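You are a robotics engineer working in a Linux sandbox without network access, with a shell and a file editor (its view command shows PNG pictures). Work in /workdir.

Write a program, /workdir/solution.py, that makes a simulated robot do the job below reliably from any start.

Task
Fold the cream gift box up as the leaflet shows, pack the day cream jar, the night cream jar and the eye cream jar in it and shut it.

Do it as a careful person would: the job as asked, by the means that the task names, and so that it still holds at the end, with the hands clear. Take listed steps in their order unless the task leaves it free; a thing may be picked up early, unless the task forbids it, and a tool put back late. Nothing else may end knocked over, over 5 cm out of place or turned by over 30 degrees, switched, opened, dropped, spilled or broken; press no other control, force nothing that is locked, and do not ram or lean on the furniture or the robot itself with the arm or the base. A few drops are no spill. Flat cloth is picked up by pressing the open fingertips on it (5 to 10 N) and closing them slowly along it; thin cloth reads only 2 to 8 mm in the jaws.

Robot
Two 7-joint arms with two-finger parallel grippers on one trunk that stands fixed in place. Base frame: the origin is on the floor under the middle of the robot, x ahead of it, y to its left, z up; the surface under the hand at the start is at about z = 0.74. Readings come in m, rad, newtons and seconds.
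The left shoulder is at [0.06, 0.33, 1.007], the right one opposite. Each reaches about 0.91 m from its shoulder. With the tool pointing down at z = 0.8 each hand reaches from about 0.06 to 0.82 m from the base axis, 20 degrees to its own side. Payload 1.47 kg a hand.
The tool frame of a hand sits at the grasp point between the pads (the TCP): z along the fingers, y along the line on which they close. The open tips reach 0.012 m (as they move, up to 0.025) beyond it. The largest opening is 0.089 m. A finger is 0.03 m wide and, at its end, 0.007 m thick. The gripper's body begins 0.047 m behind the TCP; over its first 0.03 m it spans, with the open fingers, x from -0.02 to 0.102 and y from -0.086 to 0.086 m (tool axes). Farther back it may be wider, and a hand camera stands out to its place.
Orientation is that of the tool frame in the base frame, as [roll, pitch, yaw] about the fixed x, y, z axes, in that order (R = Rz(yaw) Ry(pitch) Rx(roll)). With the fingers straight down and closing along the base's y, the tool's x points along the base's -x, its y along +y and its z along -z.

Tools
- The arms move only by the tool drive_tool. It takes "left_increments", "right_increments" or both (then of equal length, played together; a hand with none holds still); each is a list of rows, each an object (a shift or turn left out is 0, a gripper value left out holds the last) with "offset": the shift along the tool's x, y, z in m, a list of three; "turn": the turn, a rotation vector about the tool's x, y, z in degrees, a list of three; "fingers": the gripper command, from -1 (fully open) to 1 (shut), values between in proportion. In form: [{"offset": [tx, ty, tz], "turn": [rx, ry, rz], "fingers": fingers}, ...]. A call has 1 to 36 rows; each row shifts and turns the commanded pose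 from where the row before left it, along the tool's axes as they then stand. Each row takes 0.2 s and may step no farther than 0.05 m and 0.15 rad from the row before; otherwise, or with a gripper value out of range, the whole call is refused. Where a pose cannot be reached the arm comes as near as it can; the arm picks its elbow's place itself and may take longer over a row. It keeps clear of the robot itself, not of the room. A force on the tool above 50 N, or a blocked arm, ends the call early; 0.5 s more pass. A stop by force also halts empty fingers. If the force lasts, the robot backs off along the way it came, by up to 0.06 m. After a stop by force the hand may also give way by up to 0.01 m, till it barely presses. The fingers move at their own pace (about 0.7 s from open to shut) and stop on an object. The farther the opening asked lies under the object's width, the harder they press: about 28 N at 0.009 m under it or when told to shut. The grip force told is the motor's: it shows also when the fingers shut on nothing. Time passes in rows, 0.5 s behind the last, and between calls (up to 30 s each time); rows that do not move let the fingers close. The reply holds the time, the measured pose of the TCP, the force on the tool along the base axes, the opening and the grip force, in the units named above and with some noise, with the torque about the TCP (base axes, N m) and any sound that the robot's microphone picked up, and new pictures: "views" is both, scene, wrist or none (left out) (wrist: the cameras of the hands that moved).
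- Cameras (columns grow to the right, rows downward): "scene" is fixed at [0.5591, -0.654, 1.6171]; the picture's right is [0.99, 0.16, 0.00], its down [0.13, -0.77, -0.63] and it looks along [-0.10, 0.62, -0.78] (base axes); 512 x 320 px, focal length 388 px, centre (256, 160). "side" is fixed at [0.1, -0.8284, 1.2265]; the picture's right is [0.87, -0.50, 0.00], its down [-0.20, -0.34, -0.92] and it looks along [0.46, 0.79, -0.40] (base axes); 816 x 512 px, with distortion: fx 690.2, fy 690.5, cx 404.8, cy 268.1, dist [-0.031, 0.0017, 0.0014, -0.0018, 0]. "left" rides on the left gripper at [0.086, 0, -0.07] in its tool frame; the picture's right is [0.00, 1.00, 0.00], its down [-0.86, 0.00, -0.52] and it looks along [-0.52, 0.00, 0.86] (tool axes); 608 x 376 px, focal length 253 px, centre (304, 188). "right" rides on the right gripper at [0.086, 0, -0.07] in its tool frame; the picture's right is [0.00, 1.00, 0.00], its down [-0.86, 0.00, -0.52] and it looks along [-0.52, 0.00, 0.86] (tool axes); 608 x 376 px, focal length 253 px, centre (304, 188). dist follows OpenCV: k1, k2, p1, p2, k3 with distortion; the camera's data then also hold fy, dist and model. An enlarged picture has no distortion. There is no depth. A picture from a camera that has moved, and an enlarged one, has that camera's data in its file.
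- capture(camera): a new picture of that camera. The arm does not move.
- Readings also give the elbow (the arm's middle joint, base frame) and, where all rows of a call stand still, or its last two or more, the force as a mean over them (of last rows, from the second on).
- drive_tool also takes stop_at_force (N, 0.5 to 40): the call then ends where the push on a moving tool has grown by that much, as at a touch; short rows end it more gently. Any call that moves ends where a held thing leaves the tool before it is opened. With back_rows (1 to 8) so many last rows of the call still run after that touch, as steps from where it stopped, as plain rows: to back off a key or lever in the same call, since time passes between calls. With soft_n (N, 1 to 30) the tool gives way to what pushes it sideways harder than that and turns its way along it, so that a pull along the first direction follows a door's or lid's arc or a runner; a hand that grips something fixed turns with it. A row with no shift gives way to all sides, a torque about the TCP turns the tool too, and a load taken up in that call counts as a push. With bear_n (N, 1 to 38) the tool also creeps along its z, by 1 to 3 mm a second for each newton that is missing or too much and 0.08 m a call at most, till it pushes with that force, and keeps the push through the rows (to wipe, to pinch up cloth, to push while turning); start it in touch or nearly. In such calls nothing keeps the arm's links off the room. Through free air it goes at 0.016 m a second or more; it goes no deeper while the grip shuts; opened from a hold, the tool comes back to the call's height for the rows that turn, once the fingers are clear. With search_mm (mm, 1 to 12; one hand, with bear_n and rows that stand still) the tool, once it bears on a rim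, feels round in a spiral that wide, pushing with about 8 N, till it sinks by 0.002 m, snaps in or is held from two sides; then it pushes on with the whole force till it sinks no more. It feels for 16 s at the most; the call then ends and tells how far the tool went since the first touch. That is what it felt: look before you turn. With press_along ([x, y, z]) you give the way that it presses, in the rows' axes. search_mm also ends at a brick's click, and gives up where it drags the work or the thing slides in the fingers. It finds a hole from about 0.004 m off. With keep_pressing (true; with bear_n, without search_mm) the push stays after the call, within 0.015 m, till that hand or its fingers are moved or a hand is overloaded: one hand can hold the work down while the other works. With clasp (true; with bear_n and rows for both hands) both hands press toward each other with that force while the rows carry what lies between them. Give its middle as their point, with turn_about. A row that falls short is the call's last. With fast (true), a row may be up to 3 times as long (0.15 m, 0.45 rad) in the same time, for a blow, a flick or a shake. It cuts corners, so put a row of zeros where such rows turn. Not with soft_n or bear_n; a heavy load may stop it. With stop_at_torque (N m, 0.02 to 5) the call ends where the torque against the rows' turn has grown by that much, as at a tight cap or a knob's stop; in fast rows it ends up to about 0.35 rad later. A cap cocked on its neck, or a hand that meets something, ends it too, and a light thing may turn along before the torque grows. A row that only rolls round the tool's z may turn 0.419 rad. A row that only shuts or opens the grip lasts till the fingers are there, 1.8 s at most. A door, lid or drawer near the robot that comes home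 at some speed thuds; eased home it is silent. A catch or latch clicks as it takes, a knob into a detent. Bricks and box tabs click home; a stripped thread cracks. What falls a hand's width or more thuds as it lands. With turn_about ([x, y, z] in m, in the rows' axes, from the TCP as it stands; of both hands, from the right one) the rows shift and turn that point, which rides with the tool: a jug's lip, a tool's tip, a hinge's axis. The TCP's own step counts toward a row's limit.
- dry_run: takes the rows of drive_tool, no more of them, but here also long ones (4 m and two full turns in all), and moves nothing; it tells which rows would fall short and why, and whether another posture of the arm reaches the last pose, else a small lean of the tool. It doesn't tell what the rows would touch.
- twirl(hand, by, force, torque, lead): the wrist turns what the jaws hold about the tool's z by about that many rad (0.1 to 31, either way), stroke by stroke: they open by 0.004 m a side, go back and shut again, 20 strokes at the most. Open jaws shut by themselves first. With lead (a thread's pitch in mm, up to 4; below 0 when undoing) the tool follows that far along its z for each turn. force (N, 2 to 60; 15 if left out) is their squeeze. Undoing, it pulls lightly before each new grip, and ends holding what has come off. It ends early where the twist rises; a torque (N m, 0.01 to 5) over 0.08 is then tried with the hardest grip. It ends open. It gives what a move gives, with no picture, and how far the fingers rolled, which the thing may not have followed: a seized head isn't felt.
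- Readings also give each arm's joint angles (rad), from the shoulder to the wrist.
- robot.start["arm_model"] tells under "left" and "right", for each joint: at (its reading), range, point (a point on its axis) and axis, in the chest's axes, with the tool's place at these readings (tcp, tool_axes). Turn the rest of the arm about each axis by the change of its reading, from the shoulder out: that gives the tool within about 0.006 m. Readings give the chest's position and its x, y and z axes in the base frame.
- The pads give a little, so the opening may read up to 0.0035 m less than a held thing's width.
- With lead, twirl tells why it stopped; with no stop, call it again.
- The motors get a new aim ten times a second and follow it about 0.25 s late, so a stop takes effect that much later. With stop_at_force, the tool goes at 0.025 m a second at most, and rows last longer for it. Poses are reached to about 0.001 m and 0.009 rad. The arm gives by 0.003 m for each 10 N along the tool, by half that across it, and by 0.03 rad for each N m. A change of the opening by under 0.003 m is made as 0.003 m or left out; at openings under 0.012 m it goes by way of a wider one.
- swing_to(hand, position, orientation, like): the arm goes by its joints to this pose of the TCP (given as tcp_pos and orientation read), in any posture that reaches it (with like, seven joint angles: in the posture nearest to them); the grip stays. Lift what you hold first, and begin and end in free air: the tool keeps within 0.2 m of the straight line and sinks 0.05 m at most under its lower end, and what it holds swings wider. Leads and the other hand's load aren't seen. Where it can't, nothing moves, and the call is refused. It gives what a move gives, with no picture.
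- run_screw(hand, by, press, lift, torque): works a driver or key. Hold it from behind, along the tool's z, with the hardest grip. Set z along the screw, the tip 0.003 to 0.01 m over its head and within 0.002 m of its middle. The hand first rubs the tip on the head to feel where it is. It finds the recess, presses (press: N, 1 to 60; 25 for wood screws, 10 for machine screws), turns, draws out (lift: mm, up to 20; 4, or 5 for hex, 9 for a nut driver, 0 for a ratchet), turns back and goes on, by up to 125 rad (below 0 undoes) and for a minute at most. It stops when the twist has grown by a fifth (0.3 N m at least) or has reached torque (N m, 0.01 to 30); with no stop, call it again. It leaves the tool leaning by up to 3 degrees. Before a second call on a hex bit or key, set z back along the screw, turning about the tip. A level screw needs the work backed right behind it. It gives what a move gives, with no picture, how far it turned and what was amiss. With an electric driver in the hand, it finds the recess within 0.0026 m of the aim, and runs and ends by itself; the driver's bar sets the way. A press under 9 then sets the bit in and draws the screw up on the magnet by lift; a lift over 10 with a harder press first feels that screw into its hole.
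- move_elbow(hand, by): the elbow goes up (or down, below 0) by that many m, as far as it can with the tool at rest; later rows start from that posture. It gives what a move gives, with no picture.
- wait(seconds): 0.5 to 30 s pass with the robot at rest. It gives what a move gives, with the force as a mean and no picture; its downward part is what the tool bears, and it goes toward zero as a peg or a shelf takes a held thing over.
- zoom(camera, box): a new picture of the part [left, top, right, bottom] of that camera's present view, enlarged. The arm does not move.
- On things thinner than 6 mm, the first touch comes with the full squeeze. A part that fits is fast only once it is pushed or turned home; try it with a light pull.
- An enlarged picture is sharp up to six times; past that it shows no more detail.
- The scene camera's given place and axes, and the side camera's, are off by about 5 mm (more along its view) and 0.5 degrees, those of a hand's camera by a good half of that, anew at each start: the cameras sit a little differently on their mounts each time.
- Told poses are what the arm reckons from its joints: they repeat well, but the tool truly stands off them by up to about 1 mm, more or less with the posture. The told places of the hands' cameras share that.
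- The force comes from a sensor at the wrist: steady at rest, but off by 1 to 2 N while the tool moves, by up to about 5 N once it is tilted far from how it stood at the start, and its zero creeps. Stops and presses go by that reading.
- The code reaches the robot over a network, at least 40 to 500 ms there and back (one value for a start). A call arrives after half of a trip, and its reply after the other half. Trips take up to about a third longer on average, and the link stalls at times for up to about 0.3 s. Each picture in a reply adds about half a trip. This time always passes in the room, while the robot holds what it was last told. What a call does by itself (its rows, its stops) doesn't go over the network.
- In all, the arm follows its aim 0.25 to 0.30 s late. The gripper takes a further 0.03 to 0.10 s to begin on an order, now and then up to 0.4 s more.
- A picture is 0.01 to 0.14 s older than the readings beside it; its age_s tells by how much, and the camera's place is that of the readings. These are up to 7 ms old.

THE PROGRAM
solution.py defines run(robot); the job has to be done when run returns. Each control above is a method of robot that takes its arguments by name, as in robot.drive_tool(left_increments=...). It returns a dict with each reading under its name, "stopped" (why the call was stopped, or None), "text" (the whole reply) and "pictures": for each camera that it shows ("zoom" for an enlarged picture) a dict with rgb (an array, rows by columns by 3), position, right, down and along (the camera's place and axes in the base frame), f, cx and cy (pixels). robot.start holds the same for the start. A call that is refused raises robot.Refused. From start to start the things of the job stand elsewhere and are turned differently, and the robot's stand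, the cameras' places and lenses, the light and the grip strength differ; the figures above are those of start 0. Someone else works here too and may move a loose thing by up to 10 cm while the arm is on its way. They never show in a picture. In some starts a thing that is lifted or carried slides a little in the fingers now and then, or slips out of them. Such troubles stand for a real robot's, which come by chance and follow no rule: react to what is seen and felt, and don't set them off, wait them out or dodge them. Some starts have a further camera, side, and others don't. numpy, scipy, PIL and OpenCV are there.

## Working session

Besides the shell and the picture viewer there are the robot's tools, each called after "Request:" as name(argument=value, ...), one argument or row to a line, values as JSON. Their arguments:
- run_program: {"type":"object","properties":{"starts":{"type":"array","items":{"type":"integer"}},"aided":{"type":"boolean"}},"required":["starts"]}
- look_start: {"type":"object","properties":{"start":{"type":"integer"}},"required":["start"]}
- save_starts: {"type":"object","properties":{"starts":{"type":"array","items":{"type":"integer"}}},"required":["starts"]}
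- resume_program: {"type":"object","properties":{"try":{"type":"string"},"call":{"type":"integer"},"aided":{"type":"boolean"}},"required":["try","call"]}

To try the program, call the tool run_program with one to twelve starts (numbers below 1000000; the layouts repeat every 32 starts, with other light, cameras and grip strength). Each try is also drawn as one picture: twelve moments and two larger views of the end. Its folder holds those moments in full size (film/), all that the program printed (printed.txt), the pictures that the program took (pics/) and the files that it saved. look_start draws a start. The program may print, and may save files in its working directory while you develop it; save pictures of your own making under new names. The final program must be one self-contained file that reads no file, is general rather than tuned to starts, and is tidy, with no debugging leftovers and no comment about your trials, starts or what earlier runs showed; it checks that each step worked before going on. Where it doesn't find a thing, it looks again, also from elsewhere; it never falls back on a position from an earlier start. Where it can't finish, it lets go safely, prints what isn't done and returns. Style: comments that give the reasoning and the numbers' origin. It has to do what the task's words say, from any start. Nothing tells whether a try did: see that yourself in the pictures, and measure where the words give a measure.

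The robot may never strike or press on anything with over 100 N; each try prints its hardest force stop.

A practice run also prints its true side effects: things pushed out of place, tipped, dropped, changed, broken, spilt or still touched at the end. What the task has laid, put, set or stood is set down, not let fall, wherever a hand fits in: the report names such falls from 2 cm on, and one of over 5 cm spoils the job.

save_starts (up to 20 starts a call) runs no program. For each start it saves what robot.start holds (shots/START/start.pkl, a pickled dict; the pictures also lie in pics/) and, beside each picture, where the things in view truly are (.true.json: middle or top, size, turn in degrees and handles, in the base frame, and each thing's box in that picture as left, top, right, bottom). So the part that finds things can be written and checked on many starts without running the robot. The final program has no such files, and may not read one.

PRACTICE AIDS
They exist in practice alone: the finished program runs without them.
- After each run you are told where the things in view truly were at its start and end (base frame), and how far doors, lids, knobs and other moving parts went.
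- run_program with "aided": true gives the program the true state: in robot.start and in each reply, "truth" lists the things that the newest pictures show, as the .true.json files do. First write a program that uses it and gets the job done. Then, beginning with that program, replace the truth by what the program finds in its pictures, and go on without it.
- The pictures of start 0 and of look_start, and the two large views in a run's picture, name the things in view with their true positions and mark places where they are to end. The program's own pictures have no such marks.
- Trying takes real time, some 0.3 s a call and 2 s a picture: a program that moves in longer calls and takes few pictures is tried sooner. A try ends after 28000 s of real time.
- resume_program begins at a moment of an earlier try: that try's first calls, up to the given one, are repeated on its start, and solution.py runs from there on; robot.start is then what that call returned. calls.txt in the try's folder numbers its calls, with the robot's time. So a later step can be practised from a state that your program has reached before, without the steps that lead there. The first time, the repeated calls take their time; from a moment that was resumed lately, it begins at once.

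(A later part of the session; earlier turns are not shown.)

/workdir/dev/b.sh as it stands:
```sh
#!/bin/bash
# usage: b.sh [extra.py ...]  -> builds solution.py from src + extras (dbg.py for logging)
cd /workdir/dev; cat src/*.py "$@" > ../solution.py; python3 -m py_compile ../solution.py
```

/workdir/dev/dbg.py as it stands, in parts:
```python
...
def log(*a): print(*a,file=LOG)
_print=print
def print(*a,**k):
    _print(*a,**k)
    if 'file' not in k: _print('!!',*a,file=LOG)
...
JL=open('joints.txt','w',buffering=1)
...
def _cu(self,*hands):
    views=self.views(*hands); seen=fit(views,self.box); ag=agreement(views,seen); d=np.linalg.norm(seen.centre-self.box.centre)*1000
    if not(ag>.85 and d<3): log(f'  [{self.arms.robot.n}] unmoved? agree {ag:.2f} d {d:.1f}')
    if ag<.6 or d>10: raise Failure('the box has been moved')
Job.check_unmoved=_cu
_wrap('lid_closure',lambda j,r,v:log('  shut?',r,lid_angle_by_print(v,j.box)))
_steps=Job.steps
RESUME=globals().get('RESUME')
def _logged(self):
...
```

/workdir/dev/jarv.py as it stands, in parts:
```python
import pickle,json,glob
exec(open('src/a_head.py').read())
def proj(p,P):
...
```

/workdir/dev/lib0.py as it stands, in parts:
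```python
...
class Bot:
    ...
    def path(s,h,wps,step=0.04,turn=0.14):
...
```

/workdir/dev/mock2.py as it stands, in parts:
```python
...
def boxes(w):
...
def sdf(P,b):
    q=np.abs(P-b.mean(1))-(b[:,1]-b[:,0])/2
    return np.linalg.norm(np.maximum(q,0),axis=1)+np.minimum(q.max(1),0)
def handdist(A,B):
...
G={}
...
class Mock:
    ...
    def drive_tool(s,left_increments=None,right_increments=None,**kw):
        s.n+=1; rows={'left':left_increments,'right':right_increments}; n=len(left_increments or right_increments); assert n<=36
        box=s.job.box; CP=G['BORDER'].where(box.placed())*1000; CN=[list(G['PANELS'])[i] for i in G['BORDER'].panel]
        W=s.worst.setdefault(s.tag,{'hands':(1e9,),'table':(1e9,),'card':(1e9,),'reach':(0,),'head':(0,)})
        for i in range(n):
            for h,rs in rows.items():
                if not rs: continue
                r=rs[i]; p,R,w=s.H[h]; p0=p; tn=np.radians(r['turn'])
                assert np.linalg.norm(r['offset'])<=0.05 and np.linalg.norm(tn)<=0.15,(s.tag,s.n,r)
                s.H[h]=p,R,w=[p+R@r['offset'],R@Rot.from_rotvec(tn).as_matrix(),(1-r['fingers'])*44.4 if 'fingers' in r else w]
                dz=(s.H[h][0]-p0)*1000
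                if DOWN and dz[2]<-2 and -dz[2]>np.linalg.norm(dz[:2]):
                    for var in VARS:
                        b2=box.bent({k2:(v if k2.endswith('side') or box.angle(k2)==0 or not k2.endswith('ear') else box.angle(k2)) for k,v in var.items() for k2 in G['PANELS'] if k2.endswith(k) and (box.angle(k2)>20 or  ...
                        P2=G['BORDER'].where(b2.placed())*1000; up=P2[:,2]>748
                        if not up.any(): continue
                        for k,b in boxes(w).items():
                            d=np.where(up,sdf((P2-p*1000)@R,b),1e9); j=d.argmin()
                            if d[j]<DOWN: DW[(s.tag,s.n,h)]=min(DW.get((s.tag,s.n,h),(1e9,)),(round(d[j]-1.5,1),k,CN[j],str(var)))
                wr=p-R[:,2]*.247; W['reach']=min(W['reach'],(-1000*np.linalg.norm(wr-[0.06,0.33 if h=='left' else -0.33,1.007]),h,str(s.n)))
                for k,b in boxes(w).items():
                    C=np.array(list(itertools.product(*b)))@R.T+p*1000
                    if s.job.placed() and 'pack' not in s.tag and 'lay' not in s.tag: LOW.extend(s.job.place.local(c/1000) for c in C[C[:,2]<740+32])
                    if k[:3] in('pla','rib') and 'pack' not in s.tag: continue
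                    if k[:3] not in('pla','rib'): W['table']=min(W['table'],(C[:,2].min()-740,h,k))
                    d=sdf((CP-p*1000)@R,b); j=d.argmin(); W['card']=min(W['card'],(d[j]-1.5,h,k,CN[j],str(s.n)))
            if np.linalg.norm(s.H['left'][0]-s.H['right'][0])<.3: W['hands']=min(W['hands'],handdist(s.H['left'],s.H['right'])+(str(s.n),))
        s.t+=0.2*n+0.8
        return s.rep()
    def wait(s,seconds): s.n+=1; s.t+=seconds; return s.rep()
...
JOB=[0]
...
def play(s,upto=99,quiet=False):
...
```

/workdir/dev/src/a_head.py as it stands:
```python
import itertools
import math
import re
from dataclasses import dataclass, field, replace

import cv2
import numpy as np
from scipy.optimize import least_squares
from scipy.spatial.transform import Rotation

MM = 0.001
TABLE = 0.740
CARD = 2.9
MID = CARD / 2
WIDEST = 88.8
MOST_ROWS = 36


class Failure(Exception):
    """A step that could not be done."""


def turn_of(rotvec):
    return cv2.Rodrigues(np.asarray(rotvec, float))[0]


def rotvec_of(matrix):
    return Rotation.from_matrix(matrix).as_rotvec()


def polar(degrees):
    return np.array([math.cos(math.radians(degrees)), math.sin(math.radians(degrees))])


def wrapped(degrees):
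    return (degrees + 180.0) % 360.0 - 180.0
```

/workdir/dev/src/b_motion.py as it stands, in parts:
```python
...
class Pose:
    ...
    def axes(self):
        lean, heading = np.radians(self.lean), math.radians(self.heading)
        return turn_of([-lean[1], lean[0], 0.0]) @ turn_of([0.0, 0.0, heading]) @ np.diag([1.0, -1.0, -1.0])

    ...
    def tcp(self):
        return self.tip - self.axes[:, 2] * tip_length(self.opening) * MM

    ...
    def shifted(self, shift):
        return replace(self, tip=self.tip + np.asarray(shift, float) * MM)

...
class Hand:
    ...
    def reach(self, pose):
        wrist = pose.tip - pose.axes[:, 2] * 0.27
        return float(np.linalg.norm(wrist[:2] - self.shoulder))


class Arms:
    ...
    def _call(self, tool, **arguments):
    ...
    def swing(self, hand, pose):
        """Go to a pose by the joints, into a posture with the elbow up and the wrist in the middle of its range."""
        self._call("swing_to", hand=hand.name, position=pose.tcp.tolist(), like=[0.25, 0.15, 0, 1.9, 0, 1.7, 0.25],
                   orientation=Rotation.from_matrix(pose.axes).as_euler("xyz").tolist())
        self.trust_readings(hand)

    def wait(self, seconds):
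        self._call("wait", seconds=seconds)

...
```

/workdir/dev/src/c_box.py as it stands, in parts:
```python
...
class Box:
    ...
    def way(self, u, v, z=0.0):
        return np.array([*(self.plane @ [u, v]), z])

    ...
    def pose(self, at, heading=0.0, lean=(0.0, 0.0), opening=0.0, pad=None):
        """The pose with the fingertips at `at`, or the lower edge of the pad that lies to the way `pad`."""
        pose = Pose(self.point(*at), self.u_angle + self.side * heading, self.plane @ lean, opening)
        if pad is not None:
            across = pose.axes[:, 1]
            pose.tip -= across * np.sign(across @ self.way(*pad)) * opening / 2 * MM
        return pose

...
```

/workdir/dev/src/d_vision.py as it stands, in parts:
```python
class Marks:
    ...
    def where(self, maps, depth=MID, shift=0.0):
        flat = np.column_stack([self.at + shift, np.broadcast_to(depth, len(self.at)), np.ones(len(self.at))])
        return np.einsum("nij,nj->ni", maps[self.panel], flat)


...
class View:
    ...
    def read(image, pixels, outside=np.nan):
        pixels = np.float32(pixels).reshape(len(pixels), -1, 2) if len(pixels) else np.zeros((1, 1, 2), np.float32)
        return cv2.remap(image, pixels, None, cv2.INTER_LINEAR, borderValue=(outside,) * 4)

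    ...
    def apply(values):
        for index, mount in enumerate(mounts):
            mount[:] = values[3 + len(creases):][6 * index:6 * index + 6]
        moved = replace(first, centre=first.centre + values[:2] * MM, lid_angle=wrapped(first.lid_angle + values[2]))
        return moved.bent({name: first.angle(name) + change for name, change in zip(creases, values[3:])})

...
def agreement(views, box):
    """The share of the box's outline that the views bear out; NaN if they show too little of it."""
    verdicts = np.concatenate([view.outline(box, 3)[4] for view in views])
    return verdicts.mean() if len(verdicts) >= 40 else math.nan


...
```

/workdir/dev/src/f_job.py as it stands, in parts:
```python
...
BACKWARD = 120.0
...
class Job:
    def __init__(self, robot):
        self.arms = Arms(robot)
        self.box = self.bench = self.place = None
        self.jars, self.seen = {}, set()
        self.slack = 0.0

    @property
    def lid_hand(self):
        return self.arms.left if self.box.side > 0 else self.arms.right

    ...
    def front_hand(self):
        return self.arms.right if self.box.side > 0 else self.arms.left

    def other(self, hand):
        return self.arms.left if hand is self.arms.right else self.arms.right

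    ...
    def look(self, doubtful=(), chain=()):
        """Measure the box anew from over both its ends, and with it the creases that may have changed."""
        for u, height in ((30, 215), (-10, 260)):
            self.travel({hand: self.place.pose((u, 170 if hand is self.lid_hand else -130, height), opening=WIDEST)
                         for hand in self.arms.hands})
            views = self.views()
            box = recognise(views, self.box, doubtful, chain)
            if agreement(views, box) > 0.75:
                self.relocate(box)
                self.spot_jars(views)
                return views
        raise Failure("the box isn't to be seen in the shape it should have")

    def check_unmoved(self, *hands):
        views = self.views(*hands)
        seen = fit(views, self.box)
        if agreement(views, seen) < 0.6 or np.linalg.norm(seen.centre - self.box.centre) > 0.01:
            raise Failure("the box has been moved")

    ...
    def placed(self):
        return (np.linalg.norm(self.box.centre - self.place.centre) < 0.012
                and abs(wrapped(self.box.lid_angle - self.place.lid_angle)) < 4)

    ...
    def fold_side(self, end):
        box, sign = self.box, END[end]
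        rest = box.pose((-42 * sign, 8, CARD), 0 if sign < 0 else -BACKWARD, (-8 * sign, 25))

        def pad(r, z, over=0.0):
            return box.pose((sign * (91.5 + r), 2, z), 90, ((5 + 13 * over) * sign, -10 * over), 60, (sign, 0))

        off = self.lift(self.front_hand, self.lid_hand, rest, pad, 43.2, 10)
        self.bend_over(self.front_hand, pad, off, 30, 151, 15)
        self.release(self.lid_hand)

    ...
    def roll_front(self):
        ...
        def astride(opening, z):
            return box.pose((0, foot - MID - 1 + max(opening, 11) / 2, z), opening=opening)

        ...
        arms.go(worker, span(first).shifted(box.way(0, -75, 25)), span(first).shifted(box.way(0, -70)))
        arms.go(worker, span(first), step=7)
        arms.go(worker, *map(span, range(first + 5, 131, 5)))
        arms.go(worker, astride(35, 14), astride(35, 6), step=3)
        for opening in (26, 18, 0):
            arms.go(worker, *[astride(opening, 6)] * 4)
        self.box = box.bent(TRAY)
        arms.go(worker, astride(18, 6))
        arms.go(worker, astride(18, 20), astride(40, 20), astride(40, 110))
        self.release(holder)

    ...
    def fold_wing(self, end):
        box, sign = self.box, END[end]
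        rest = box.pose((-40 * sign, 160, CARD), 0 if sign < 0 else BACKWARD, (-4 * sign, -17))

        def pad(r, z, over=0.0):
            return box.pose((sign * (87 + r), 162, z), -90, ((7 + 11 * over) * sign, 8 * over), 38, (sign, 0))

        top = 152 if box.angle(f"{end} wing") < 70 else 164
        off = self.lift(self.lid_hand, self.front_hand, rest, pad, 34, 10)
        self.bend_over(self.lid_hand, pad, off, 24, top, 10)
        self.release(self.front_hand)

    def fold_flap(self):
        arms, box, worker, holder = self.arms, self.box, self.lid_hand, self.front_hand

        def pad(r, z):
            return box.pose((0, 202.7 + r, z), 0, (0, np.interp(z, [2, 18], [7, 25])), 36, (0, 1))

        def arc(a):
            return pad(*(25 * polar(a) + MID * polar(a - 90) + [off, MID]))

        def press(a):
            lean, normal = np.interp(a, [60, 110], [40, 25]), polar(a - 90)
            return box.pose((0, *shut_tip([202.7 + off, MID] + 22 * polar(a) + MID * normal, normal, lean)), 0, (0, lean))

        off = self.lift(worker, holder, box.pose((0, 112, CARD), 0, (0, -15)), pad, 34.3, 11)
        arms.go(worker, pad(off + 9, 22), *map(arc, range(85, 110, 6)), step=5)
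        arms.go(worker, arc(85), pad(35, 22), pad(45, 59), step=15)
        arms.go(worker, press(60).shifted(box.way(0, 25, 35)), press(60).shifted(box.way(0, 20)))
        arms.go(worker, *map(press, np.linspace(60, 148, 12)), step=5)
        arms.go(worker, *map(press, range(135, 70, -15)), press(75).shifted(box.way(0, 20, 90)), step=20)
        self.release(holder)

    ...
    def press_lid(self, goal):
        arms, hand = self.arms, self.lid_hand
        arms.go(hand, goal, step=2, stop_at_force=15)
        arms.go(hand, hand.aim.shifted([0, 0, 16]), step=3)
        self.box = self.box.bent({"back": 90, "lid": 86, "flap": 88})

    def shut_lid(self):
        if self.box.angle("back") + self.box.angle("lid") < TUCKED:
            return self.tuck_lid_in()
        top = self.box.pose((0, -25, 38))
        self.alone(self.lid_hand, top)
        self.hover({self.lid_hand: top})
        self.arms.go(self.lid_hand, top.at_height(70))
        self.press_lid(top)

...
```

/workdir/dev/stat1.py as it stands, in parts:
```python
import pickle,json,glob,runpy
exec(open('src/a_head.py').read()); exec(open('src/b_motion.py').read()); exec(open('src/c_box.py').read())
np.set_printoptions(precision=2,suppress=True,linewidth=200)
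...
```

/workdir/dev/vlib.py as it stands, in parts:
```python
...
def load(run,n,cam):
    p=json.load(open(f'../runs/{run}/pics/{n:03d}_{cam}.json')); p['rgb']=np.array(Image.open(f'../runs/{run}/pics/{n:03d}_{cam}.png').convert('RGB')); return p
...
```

```bash
cd /workdir/dev; grep -n -A14 "== 10" ../runs/046_start10/log.txt | cut -c1-200; sed -n 295,308p ../runs/046_start10/calls.txt | tr '\n' ';'; echo; cut -c1-150 ../runs/046_start10/joints.txt | awk '$1>60 && $1<380' | grep -v "955.\] h0.*955" | grep " l " | cut -c1-75; python3 - <<'E'
import pickle
S=pickle.load(open('/workdir/shots/46/start.pkl','rb')) if __import__('os').path.exists('/workdir/shots/46/start.pkl') else None
import glob
S=S or pickle.load(open(glob.glob('/workdir/shots/*/start.pkl')[0],'rb'))
for h in('left','right'):
    m=S['arm_model'][h]; print(h,[j['range'] for j in m['joints']] if 'joints' in m else m.keys())
E
```

```text
37:== 10 fold the far lid wing
38-  [270] joints left [ 3.  -0.5 -2.   1.9 -0.4  0.8 -1. ]
39-  [281] off 0.8
40-[291] t=560 look at [488.2  40.3] -89.7 agree 0.99 err [-0.2  1.3] -0.2 fw=89(90)
41-== 11 fold the near lid wing
42-  [299] joints left [ 3.1 -1.1 -2.1  1.5 -0.9  0.9  1.1]
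43-  [305] off 0.2
44-  [306] STOP stopped in row 7 (right hand): the force on the tool passed its limit at 52 N (the readings are from after the stop); the commanded pose is now the measured one
45-!! Starting this step anew: stopped in row 7 (right hand): the force on the tool passed its limit at 52 N (the readings are from after the stop); the commanded pose is now the measured one
46-[314] t=602 look at [488.9  40.5] -89.6 agree 1.00 err [-0.5  1.1] -0.1
47-  [325] joints left [ 3.  -1.1 -2.1  1.6 -0.9  0.8  1.1]
48-  [328] off 0.0
49-[338] t=658 look at [488.6  40.9] -89.6 agree 0.99 err [0.  1.7] -0.2 nw=92(92)
50-== 12 fold the lid flap
51-  [351] joints left [ 2.9 -1.  -2.1  1.9 -1.   0.7  1.3]
295 572.1 s drive_tool;296 573.2 s wait;297 573.4 s capture;298 573.6 s capture;299 575.5 s drive_tool;300 578.1 s drive_tool;301 580.0 s drive_tool;302 581.1 s drive_tool;303 582.6 s drive_tool;304 584.2 s drive_tool;305 586.9 s drive_tool;306 588.9 s drive_tool;307 591.4 s drive_tool;308 592.8 s drive_tool;
71 r [443.  32. 910.] h120 [ 0.5 -0.   0.1  2.3  0.5  0.5 -1.8] el130 d1 l 
95 r [527.  32. 910.] h1 [0.3 0.4 0.2 1.7 0.5 1.  0.2] el126 d1 l [373.  37
119 r [487.   5. 910.] h1 [ 0.3  0.1  0.2  2.1  0.7  0.8 -0. ] el129 d4 l [
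132 l [346. 116. 910.] h1 [ 1.2 -0.6 -0.7  2.6 -0.2  0.9  0.8] el128 d1
146 l [487.  75. 910.] h1 [ 2.  -0.2 -1.6  2.3  0.5  0.7  0. ] el129 d1 r [
173 r [488.   7. 910.] h1 [ 0.2  0.1  0.3  2.1  0.8  0.8 -0.1] el129 d1 l [
198 r [489.   6. 910.] h1 [ 0.2  0.1  0.3  2.1  0.8  0.8 -0.1] el129 d2 l [
229 r [488.  96. 910.] h1 [ 0.5  0.5  0.4  1.5 -0.2  1.2  0.9] el124 d2 l [
248 r [488.  96. 910.] h1 [ 0.5  0.5  0.4  1.5 -0.2  1.2  0.9] el124 d1 l [
270 l [ 449. -120.  910.] h-119 [ 3.  -0.5 -2.   1.9 -0.4  0.8 -1. ] el125 
294 l [ 529. -119.  910.] h0 [ 3.1 -0.8 -2.   1.5 -0.5  1.1  1. ] el119 d2 
317 l [ 530. -119.  910.] h0 [ 3.  -0.9 -1.9  1.4 -0.7  1.1  1.1] el117 d1 
341 l [489. -71. 910.] h0 [ 2.8 -0.8 -1.8  1.8 -0.7  1.   1.2] el120 d5 r [
367 r [489. -18. 910.] h0 [-2.  -0.2  2.3  2.2  1.2  1.  -0.5] el129 d1 l [
left dict_keys(['at', 'range', 'point', 'axis', 'slides', 'tcp', 'tool_axes'])
right dict_keys(['at', 'range', 'point', 'axis', 'slides', 'tcp', 'tool_axes'])
```

```bash
cd /workdir/dev; cat > fk.py <<'E'
import pickle,glob,numpy as np
from scipy.spatial.transform import Rotation as R
S=pickle.load(open(sorted(glob.glob('/workdir/shots/*/start.pkl'))[0],'rb'))
C=np.array(S['chest position'])
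def fk(h,q):
    m=S['arm_model'][h]; P=np.array(m['point'],float); A=np.array(m['axis'],float); t=np.array(m['tcp'],float)
    for i in range(7):
        r=R.from_rotvec(A[i]*(q[i]-m['at'][i])); o=P[i].copy()
        P[i+1:]=r.apply(P[i+1:]-o)+o if i<6 else P[i+1:]; A[i+1:]=r.apply(A[i+1:]) if i<6 else A[i+1:]; t=r.apply(t-o)+o
    return P+C,t+C,A
if __name__=='__main__':
    np.set_printoptions(precision=2,suppress=True,linewidth=200)
    for h in('left','right'): print(h,np.array(S['arm_model'][h]['range']).tolist(),S['arm_model'][h]['axis'][0])
    for h,q in(('left',[3.1,-1.1,-2.1,1.5,-.9,.9,1.1]),('left',[1.5,.1,-1.2,2,.1,1.1,.3]),('right',[-2,-.2,2.3,2.2,1.2,1,-.5])):
        P,t,A=fk(h,q); print(h,P[[1,3,4,5,6]].tolist().__repr__()[:0],P[1],P[3],P[5],P[6],t)
E
python3 fk.py; grep "^294\|^317" ../runs/046_start10/joints.txt; for r in ../runs/0{34,45,46}_start*; do python3 - $r <<'E'
import sys,re
o=[]
for h in 'lr':
    J=[[float(x) for x in m.split()] for m in re.findall(h+r' \[[^\]]*\] h\S+ \[([^\]]*)\]',open(sys.argv[1]+'/joints.txt').read())]
    o.append(f"{h} j1 {min(j[0] for j in J)}..{max(j[0] for j in J)}")
print(sys.argv[1][8:],*o)
E
done
```

```text
left [[-3.05433, 3.05433], [-2.02458, 2.05949], [-3.05433, 3.05433], [-0.05236, 3.15905], [-3.05433, 3.05433], [-1.65806, 3.10669], [-3.05433, 3.05433]] [0.0, 0.0, -1.0]
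right [[-3.05433, 3.05433], [-2.02458, 2.05949], [-3.05433, 3.05433], [-0.05236, 3.15905], [-3.05433, 3.05433], [-1.65806, 3.10669], [-3.05433, 3.05433]] [0.0, 0.0, 1.0]
left  [0.06 0.33 1.01] [0.33 0.3  1.12] [0.51 0.01 1.01] [ 0.55 -0.08  0.94] [ 0.55 -0.12  0.79]
left  [0.06 0.33 1.01] [0.11 0.29 1.3 ] [0.44 0.19 1.21] [0.51 0.17 1.12] [0.52 0.17 0.97]
right  [ 0.06 -0.33  1.01] [ 0.13 -0.26  1.29] [ 0.43 -0.2   1.11] [ 0.49 -0.15  1.01] [ 0.49 -0.04  0.91]
294 l [ 529. -119.  910.] h0 [ 3.1 -0.8 -2.   1.5 -0.5  1.1  1. ] el119 d2 r [ 380. -122.  910.] h90 [-0.3 -0.5  0.8  2.5  0.4  0.9 -1.3] el128 d1
317 l [ 530. -119.  910.] h0 [ 3.  -0.9 -1.9  1.4 -0.7  1.1  1.1] el117 d1 r [ 381. -122.  910.] h90 [-1.5  0.6  2.2  2.5 -0.6  1.  -0.5] el127 d1
034_start37 l j1 0.1..1.0 r j1 -0.2..0.5
034_start41 l j1 -0.5..0.5 r j1 -0.9..0.6
034_start46 l j1 -0.7..0.6 r j1 0.3..1.1
034_start50 l j1 0.2..0.8 r j1 -0.7..0.6
034_start58 l j1 -0.0..1.2 r j1 -0.3..0.8
034_start64 l j1 -0.1..0.7 r j1 -0.9..0.8
045_start10 l j1 0.3..2.0 r j1 0.2..0.6
045_start11 l j1 0.1..1.3 r j1 -0.1..0.6
045_start16 l j1 -0.1..0.6 r j1 -0.1..1.0
045_start17 l j1 -0.9..0.7 r j1 0.3..1.4
046_start10 l j1 0.3..3.1 r j1 -2.0..0.5
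046_start19 l j1 -0.8..0.7 r j1 -0.1..0.6
046_start20 l j1 -0.9..0.6 r j1 0.3..1.6
046_start21 l j1 -0.2..0.7 r j1 -0.0..1.2
046_start22 l j1 0.3..1.5 r j1 -0.1..0.6
046_start24 l j1 0.0..0.9 r j1 -2.4..0.6
```

```bash
cd /workdir/dev; python3 - <<'E'
s=open('mock2.py').read()
s=s.replace("""            if np.linalg.norm(s.H['left'][0]-s.H['right'][0])<.3: W['hands']=min(W['hands'],handdist(s.H['left'],s.H['right'])+(str(s.n),))""","""            if np.linalg.norm(s.H['left'][0]-s.H['right'][0])<.3:
                hd=handdist(s.H['left'],s.H['right']); W['hands']=min(W['hands'],hd+(str(s.n),))
                if os.environ.get('ROWS','~') in s.tag and hd[0]<40: print('  row',s.n,i+1,round(hd[0]),hd[1:])""")
open('mock2.py','w').write(s)
E
ROWS="near lid wing" python3 mock2.py 12 46 2>&1 | grep "row" | tr '\n' ';' | sed 's/  row //g' | cut -c1-1500; echo; head -c 600 ../runs/046_start10/printed.txt; ls ../runs/046_start10 | grep -v state; ls ../runs/046_start10/film
```

```text
257 2 39 ('knuckle-1', 'block');257 3 36 ('knuckle-1', 'block');257 4 33 ('knuckle-1', 'block');258 1 31 ('knuckle-1', 'block');258 2 29 ('knuckle-1', 'block');259 1 29 ('knuckle-1', 'block');259 2 28 ('knuckle-1', 'block');259 3 28 ('knuckle-1', 'block');259 4 27 ('knuckle-1', 'block');259 5 26 ('knuckle-1', 'block');259 6 25 ('knuckle-1', 'block');259 7 23 ('knuckle-1', 'block');259 8 22 ('knuckle-1', 'block');259 9 20 ('knuckle-1', 'block');259 10 19 ('knuckle-1', 'block');260 1 16 ('knuckle-1', 'block');260 2 13 ('knuckle-1', 'block');260 3 12 ('knuckle-1', 'block');260 4 10 ('knuckle-1', 'block');260 5 11 ('knuckle-1', 'block');260 6 11 ('knuckle-1', 'block');260 7 12 ('knuckle-1', 'block');260 8 12 ('body', 'block');260 9 11 ('body', 'block');260 10 11 ('body', 'block');260 11 10 ('body',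 'block');260 12 10 ('body', 'block');260 13 10 ('body', 'block');260 14 8 ('body', 'block');260 15 7 ('body', 'block');262 1 10 ('body', 'block');262 2 10 ('body', 'block');262 3 11 ('body', 'block');262 4 12 ('body', 'block');262 5 11 ('knuckle-1', 'block');262 6 10 ('knuckle-1', 'block');262 7 12 ('knuckle-1', 'block');262 8 15 ('knuckle-1', 'block');262 9 22 ('knuckle-1', 'block');262 10 23 ('knuckle-1', 'block');262 11 25 ('knuckle-1', 'block');262 12 29 ('knuckle-1', 'block');262 13 35 ('knuckle-1', 'block');

Starting this step anew: stopped in row 7 (right hand): the force on the tool passed its limit at 52 N (the readings are from after the stop); the commanded pose is now the measured one
The box is folded, packed and shut.
calls.txt
film
film.png
joints.txt
log.txt
pics
printed.txt
solution.py
00_0s.png
01_46s.png
02_67s.png
03_113s.png
04_150s.png
05_224s.png
06_279s.png
07_388s.png
08_493s.png
09_682s.png
10_798s.png
11_902s.png
```

```bash
cd /workdir/dev; cat > hs.py <<'E'
import sys; sys.argv=['x']
exec(open('mock2.py').read().split("if __name__")[0])
from multiprocessing import Pool
REC={}
old=Mock.drive_tool
Arms=G['Arms']; om=Arms._rows
def rows(hand,poses):
    REC.setdefault(JOB[0].arms.robot.tag,[]).extend((hand.name,p) for p in poses); BOX[JOB[0].arms.robot.tag]=BOX.get(JOB[0].arms.robot.tag,JOB[0].box); return om(hand,poses)
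BOX={}; Arms._rows=staticmethod(rows)
import io,contextlib
with contextlib.redirect_stdout(io.StringIO()): play(46,13)
job=JOB[0]
def ev(a):
    tag,worker,at,head,lean=a
    box=BOX[tag]; hp=box.pose((*at,2.9),head,lean); hp=hp.shifted([0,0,abs(hp.axes[2,:2])@[15,6.3]]); H=(hp.tcp,hp.axes,0)
    W=[p for n,p in REC[tag] if n==worker and p.height<62][::2]
    d=min(handdist(H,(p.tcp,p.axes,p.opening))[0] for p in W)
    CP=G['BORDER'].where(box.placed())*1000; CP=CP[CP[:,2]>748]
    c=min([sdf((CP-hp.tcp*1000)@hp.axes,b).min()-1.5 for k,b in boxes(0).items()]) if len(CP) else 99
    wr=hp.tcp-hp.axes[:,2]*.247; reach=np.linalg.norm(wr-[0.06,0.33 if worker=='right' else -0.33,1.007])*1000
    return round(d),round(c),round(reach),at,head,lean
L,F=job.lid_hand.name,job.front_hand.name
cases={'fold the near lid wing':(L,((40,160),0,(4,-17)),[(u,v) for u in(40,48) for v in(150,160)],(-30,-20,-10,0,10,20,30),[(4,-17),(4,-21)]),
'fold the far lid wing':(L,((-40,160),120,(-4,-17)),[(u,160) for u in(-40,-48,-56)],(120,135),[(-4,-17),(-7,-17)]),
'fold up the near side':(F,((42,8),0,(8,25)),[(u,v) for u in(42,50) for v in(8,16)],(-20,-10,0,10,20),[(8,25),(8,29)]),
'fold up the far side':(F,((-42,8),-120,(-8,25)),[(u,v) for u in(-42,-52) for v in(8,16)],(-120,),[(-8,25),(-8,29)]),
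'fold the lid flap':(L,((0,112),0,(0,-15)),[(0,v) for v in(107,112)],(0,),[(0,-15),(0,-18)])}
with Pool(8) as P:
  for tag,(w,base,ats,heads,leans) in cases.items():
    print(tag,'now',ev((tag,w,*base)))
    R=P.map(ev,[(tag,w,a,h,l) for a in ats for h in heads for l in leans])
    for r in sorted(R,key=lambda r:-min(r[0],r[1]+10,715-r[2]))[:4]: print('   ',r)
E
nproc; timeout 550 python3 hs.py
```

```text
2
fold the near lid wing now (14, 21, 670, (40, 160), 0, (4, -17))
    (28, 19, 662, (48, 150), -20, (4, -21))
    (26, 16, 662, (48, 150), -30, (4, -21))
    (25, 19, 672, (48, 150), -20, (4, -17))
    (25, 15, 672, (48, 150), 10, (4, -17))
fold the far lid wing now (13, 27, 576, (-40, 160), 120, (-4, -17))
    (30, 21, 554, (-56, 160), 120, (-7, -17))
    (27, 22, 564, (-56, 160), 120, (-4, -17))
    (26, 18, 554, (-56, 160), 135, (-7, -17))
    (23, 22, 560, (-48, 160), 120, (-7, -17))
fold up the near side now (21, 12, 630, (42, 8), 0, (8, 25))
    (27, 18, 620, (42, 16), 10, (8, 29))
    (26, 17, 634, (50, 16), 20, (8, 25))
    (26, 15, 630, (50, 8), 20, (8, 29))
    (31, 15, 628, (50, 16), 20, (8, 29))
fold up the far side now (13, 99, 489, (-42, 8), -120, (-8, 25))
    (28, 99, 469, (-52, 16), -120, (-8, 29))
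    (25, 99, 476, (-52, 16), -120, (-8, 25))
    (24, 99, 473, (-52, 8), -120, (-8, 29))
    (22, 99, 480, (-52, 8), -120, (-8, 25))
fold the lid flap now (14, 13, 600, (0, 112), 0, (0, -15))
    (19, 8, 597, (0, 107), 0, (0, -15))
    (18, 6, 593, (0, 112), 0, (0, -18))
    (14, 13, 600, (0, 112), 0, (0, -15))
    (23, 2, 590, (0, 107), 0, (0, -18))
```

```bash
cd /workdir/dev; python3 - <<'E'
p='src/f_job.py'; s=open(p).read()
def rep(a,b):
    global s
    assert s.count(a)==1,(s.count(a),a)
    s=s.replace(a,b)
rep("box.pose((-42 * sign, 8, CARD), 0 if sign < 0 else -BACKWARD, (-8 * sign, 25))","box.pose((-51 * sign, 8, CARD), 20 if sign < 0 else -BACKWARD, (-8 * sign, 28))")
rep("box.pose((-40 * sign, 160, CARD), 0 if sign < 0 else BACKWARD, (-4 * sign, -17))","box.pose((-53 * sign, 158, CARD), -20 if sign < 0 else BACKWARD, (-4 * sign, -20))")
rep("box.pose((0, 112, CARD), 0, (0, -15))","box.pose((0, 110, CARD), 0, (0, -15))")
rep("""                         for hand in self.arms.hands})
            views = self.views()
""","""                         for hand in self.arms.hands})
            self.arms.untwist()
            views = self.views()
""")
rep("""        top = self.box.pose((0, -25, 38))
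""","""        self.press_depth += 1.5
        top = self.box.pose((0, -25, 46 - self.press_depth))
""")
rep("        self.slack = 0.0\n","        self.slack, self.press_depth = 0.0, 1.5\n")
open(p,'w').write(s)
p='src/b_motion.py'; s=open(p).read()
rep("""        self._call("swing_to", hand=hand.name, position=pose.tcp.tolist(), like=[0.25, 0.15, 0, 1.9, 0, 1.7, 0.25],
""","""        self._call("swing_to", hand=hand.name, position=pose.tcp.tolist(), like=POSTURE,
""")
rep("""    def wait(self, seconds):
""","""    def untwist(self):
        \"\"\"Where the upper arm passes the vertical, the first and third joints can wind up against each other.

        Left so, the first would run into its stop on the next long reach. Both hands must be well up.
        \"\"\"
        for hand in self.hands:
            if abs(self.reply[hand.name + "_joint angles"][0] - POSTURE[0]) > 0.7:
                with contextlib.suppress(Failure):
                    self.swing(hand, hand.aim)

    def wait(self, seconds):
""")
open(p,'w').write(s)
p='src/a_head.py'; s=open(p).read()
rep("import itertools\n","import contextlib\nimport itertools\n")
rep("MOST_ROWS = 36\n","MOST_ROWS = 36\nPOSTURE = [0.25, 0.15, 0, 1.9, 0, 1.7, 0.25]\n")
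open(p,'w').write(s)
s=open('dbg.py').read()
rep("_steps=Job.steps\n","""_sw=Arms.swing
def _swl(self,hand,pose):
    j=np.array(self.reply[hand.name+'_joint angles']); t=self.robot.t
    try: _sw(self,hand,pose)
    except Failure as e: log('  swing refused',e); raise
    if t>5: _print(self.robot.n,'swing',hand.name,j,'->',np.array(self.reply[hand.name+'_joint angles']),f'{self.robot.t-t:.1f}s',file=JL)
Arms.swing=_swl
_steps=Job.steps
""")
open('dbg.py','w').write(s)
E
python3 mock2.py 99 46 2>&1 | cut -c1-170; ./b.sh dbg.py
```

```text
46 lay the blank square   t=91 hands 73 knuckle1/knuckle-1/40 | table 35 left/carrier-1 | card 32 left/carrier-1/inner/40 | reach 705 left/42
46 fold up the far side   t=147 hands 24 knuckle-1/carrier2-1/72 | table 31 left/carrier1 | card 30 left/carrier1/base/66 | reach 709 right/74
46 fold up the near side  t=201 hands 21 block/knuckle1/94 | table 30 left/carrier-1 | card 12 left/cam/far back ear/86 | reach 648 left/82
46 fold in the front ears t=245 hands 23 body/body/116 | table 25 left/carrier-1 | card 1 right/carrier-1/far front ear/109 | reach 679 right/102
46 fold in the back ears  t=290 hands 23 body/body/139 | table 25 right/carrier1 | card 2 left/carrier1/far back ear/132 | reach 697 left/125
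46 fold up the front wall t=329 hands 38 knuckle1/plate-1/160 | table 22 right/carrier1 | card 27 left/carrier-1/base/151 | reach 603 left/146
46 roll the front wall ov t=386 hands 8 knuckle1/knuckle-1/189 | table 24 left/carrier-1 | card -8 right/carrier21/inner/181 | reach 603 left/167
46 seat its tabs          t=410 hands 93 knuckle1/knuckle-1/195 | table 54 left/carrier-1 | card 7 left/carrier-1/rim/203 | reach 678 left/195
46 fold up the back wall  t=456 hands 93 knuckle1/knuckle-1/211 | table 54 left/carrier-1 | card 7 left/carrier-1/rim/219 | reach 678 left/211
46 fold the far lid wing  t=508 hands 30 body/body/240 | table 34 left/carrier-1 | card 11 left/cam/far side/238 | reach 694 left/229
46 fold the near lid wing t=558 hands 22 body/block/260 | table 34 left/carrier1 | card 11 left/cam/near side/258 | reach 690 right/265
46 fold the lid flap      t=600 hands 16 knuckle1/knuckle-1/279 | table 29 left/carrier-1 | card 10 right/body/rim/274 | reach 621 right/270
46 set the tray down      t=625 hands 93 knuckle1/knuckle-1/304 | table 54 left/carrier1 | card -12 left/knuckle-1/front/301 | reach 678 left/304
46 pack the three jars    t=705 hands 127 knuckle1/knuckle-1/339 | table 45 right/carrier-1 | card 3 left/carrier1/rim/319 | reach 710 left/315
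46 tuck the lid in        t=747 hands 45 rib1/plate-1/372 | table 52 right/knuckle1 | card -31 left/body/flap/372 | reach 603 left/377
46 press it home          t=769 hands 127 knuckle1/knuckle-1/379 | table 81 left/carrier1 | card 34 left/carrier1/rim/388 | reach 661 left/381
[[10.0, -219.0], [154.0, -84.0], [154.0, 84.0], [142.0, 170.0], [10.0, 286.0], [-10.0, 286.0], [-142.0, 170.0], [-154.0, 84.0], [-154.0, -84.0], [-10.0, -219.0]]
```

```bash
cd /workdir/dev; ROWS="roll" python3 mock2.py 8 46 2>&1 | grep "row" | awk '$4<25' | tr '\n' ';' | sed "s/  row //g; s/'//g" | cut -c1-1200
```

```text
182 1 21 (knuckle1, knuckle-1);182 2 17 (knuckle1, knuckle-1);182 3 13 (knuckle1, knuckle-1);182 4 13 (knuckle1, knuckle-1);182 5 13 (knuckle1, knuckle-1);182 6 13 (knuckle1, knuckle-1);183 1 22 (knuckle1, knuckle-1);183 2 22 (knuckle1, knuckle-1);183 3 22 (knuckle1, knuckle-1);183 4 22 (knuckle1, knuckle-1);187 2 8 (knuckle1, knuckle-1);187 3 21 (knuckle1, carrier2-1);189 2 14 (knuckle1, knuckle-1);189 3 8 (knuckle1, knuckle-1);190 1 8 (knuckle1, knuckle-1);190 2 8 (knuckle1, knuckle-1);
```

```bash
cd /workdir/dev; python3 - <<'E'
p='src/f_job.py'; s=open(p).read()
def rep(a,b):
    global s
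    assert s.count(a)==1,(s.count(a),a)
    s=s.replace(a,b)
rep("astride(18, 20), astride(40, 20), astride(40, 110))","astride(18, 20), astride(30, 20), astride(30, 75), astride(30, 110).shifted(box.way(0, -40)))")
rep('{"back": 90, "lid": 86, "flap": 88}','{"back": 87.5, "lid": 86, "flap": 88}')
rep("agreement(views, seen) < 0.6","agreement(views, seen) < 0.5")
open(p,'w').write(s)
s=open('dbg.py').read()
rep("if ag<.6 or d>10","if ag<.5 or d>10")
rep("not(ag>.85 and d<3)","not(ag>.75 and d<4)")
open('dbg.py','w').write(s)
E
python3 mock2.py 99 46 2>&1 | cut -c1-170 | grep "roll\|home\|rror"; ./b.sh dbg.py
```

```text
46 roll the front wall ov t=386 hands 13 knuckle1/knuckle-1/182 | table 24 left/carrier-1 | card -8 right/carrier21/inner/181 | reach 603 left/167
46 press it home          t=769 hands 127 knuckle1/knuckle-1/379 | table 81 left/carrier1 | card 30 left/carrier1/flap/388 | reach 661 left/381
```

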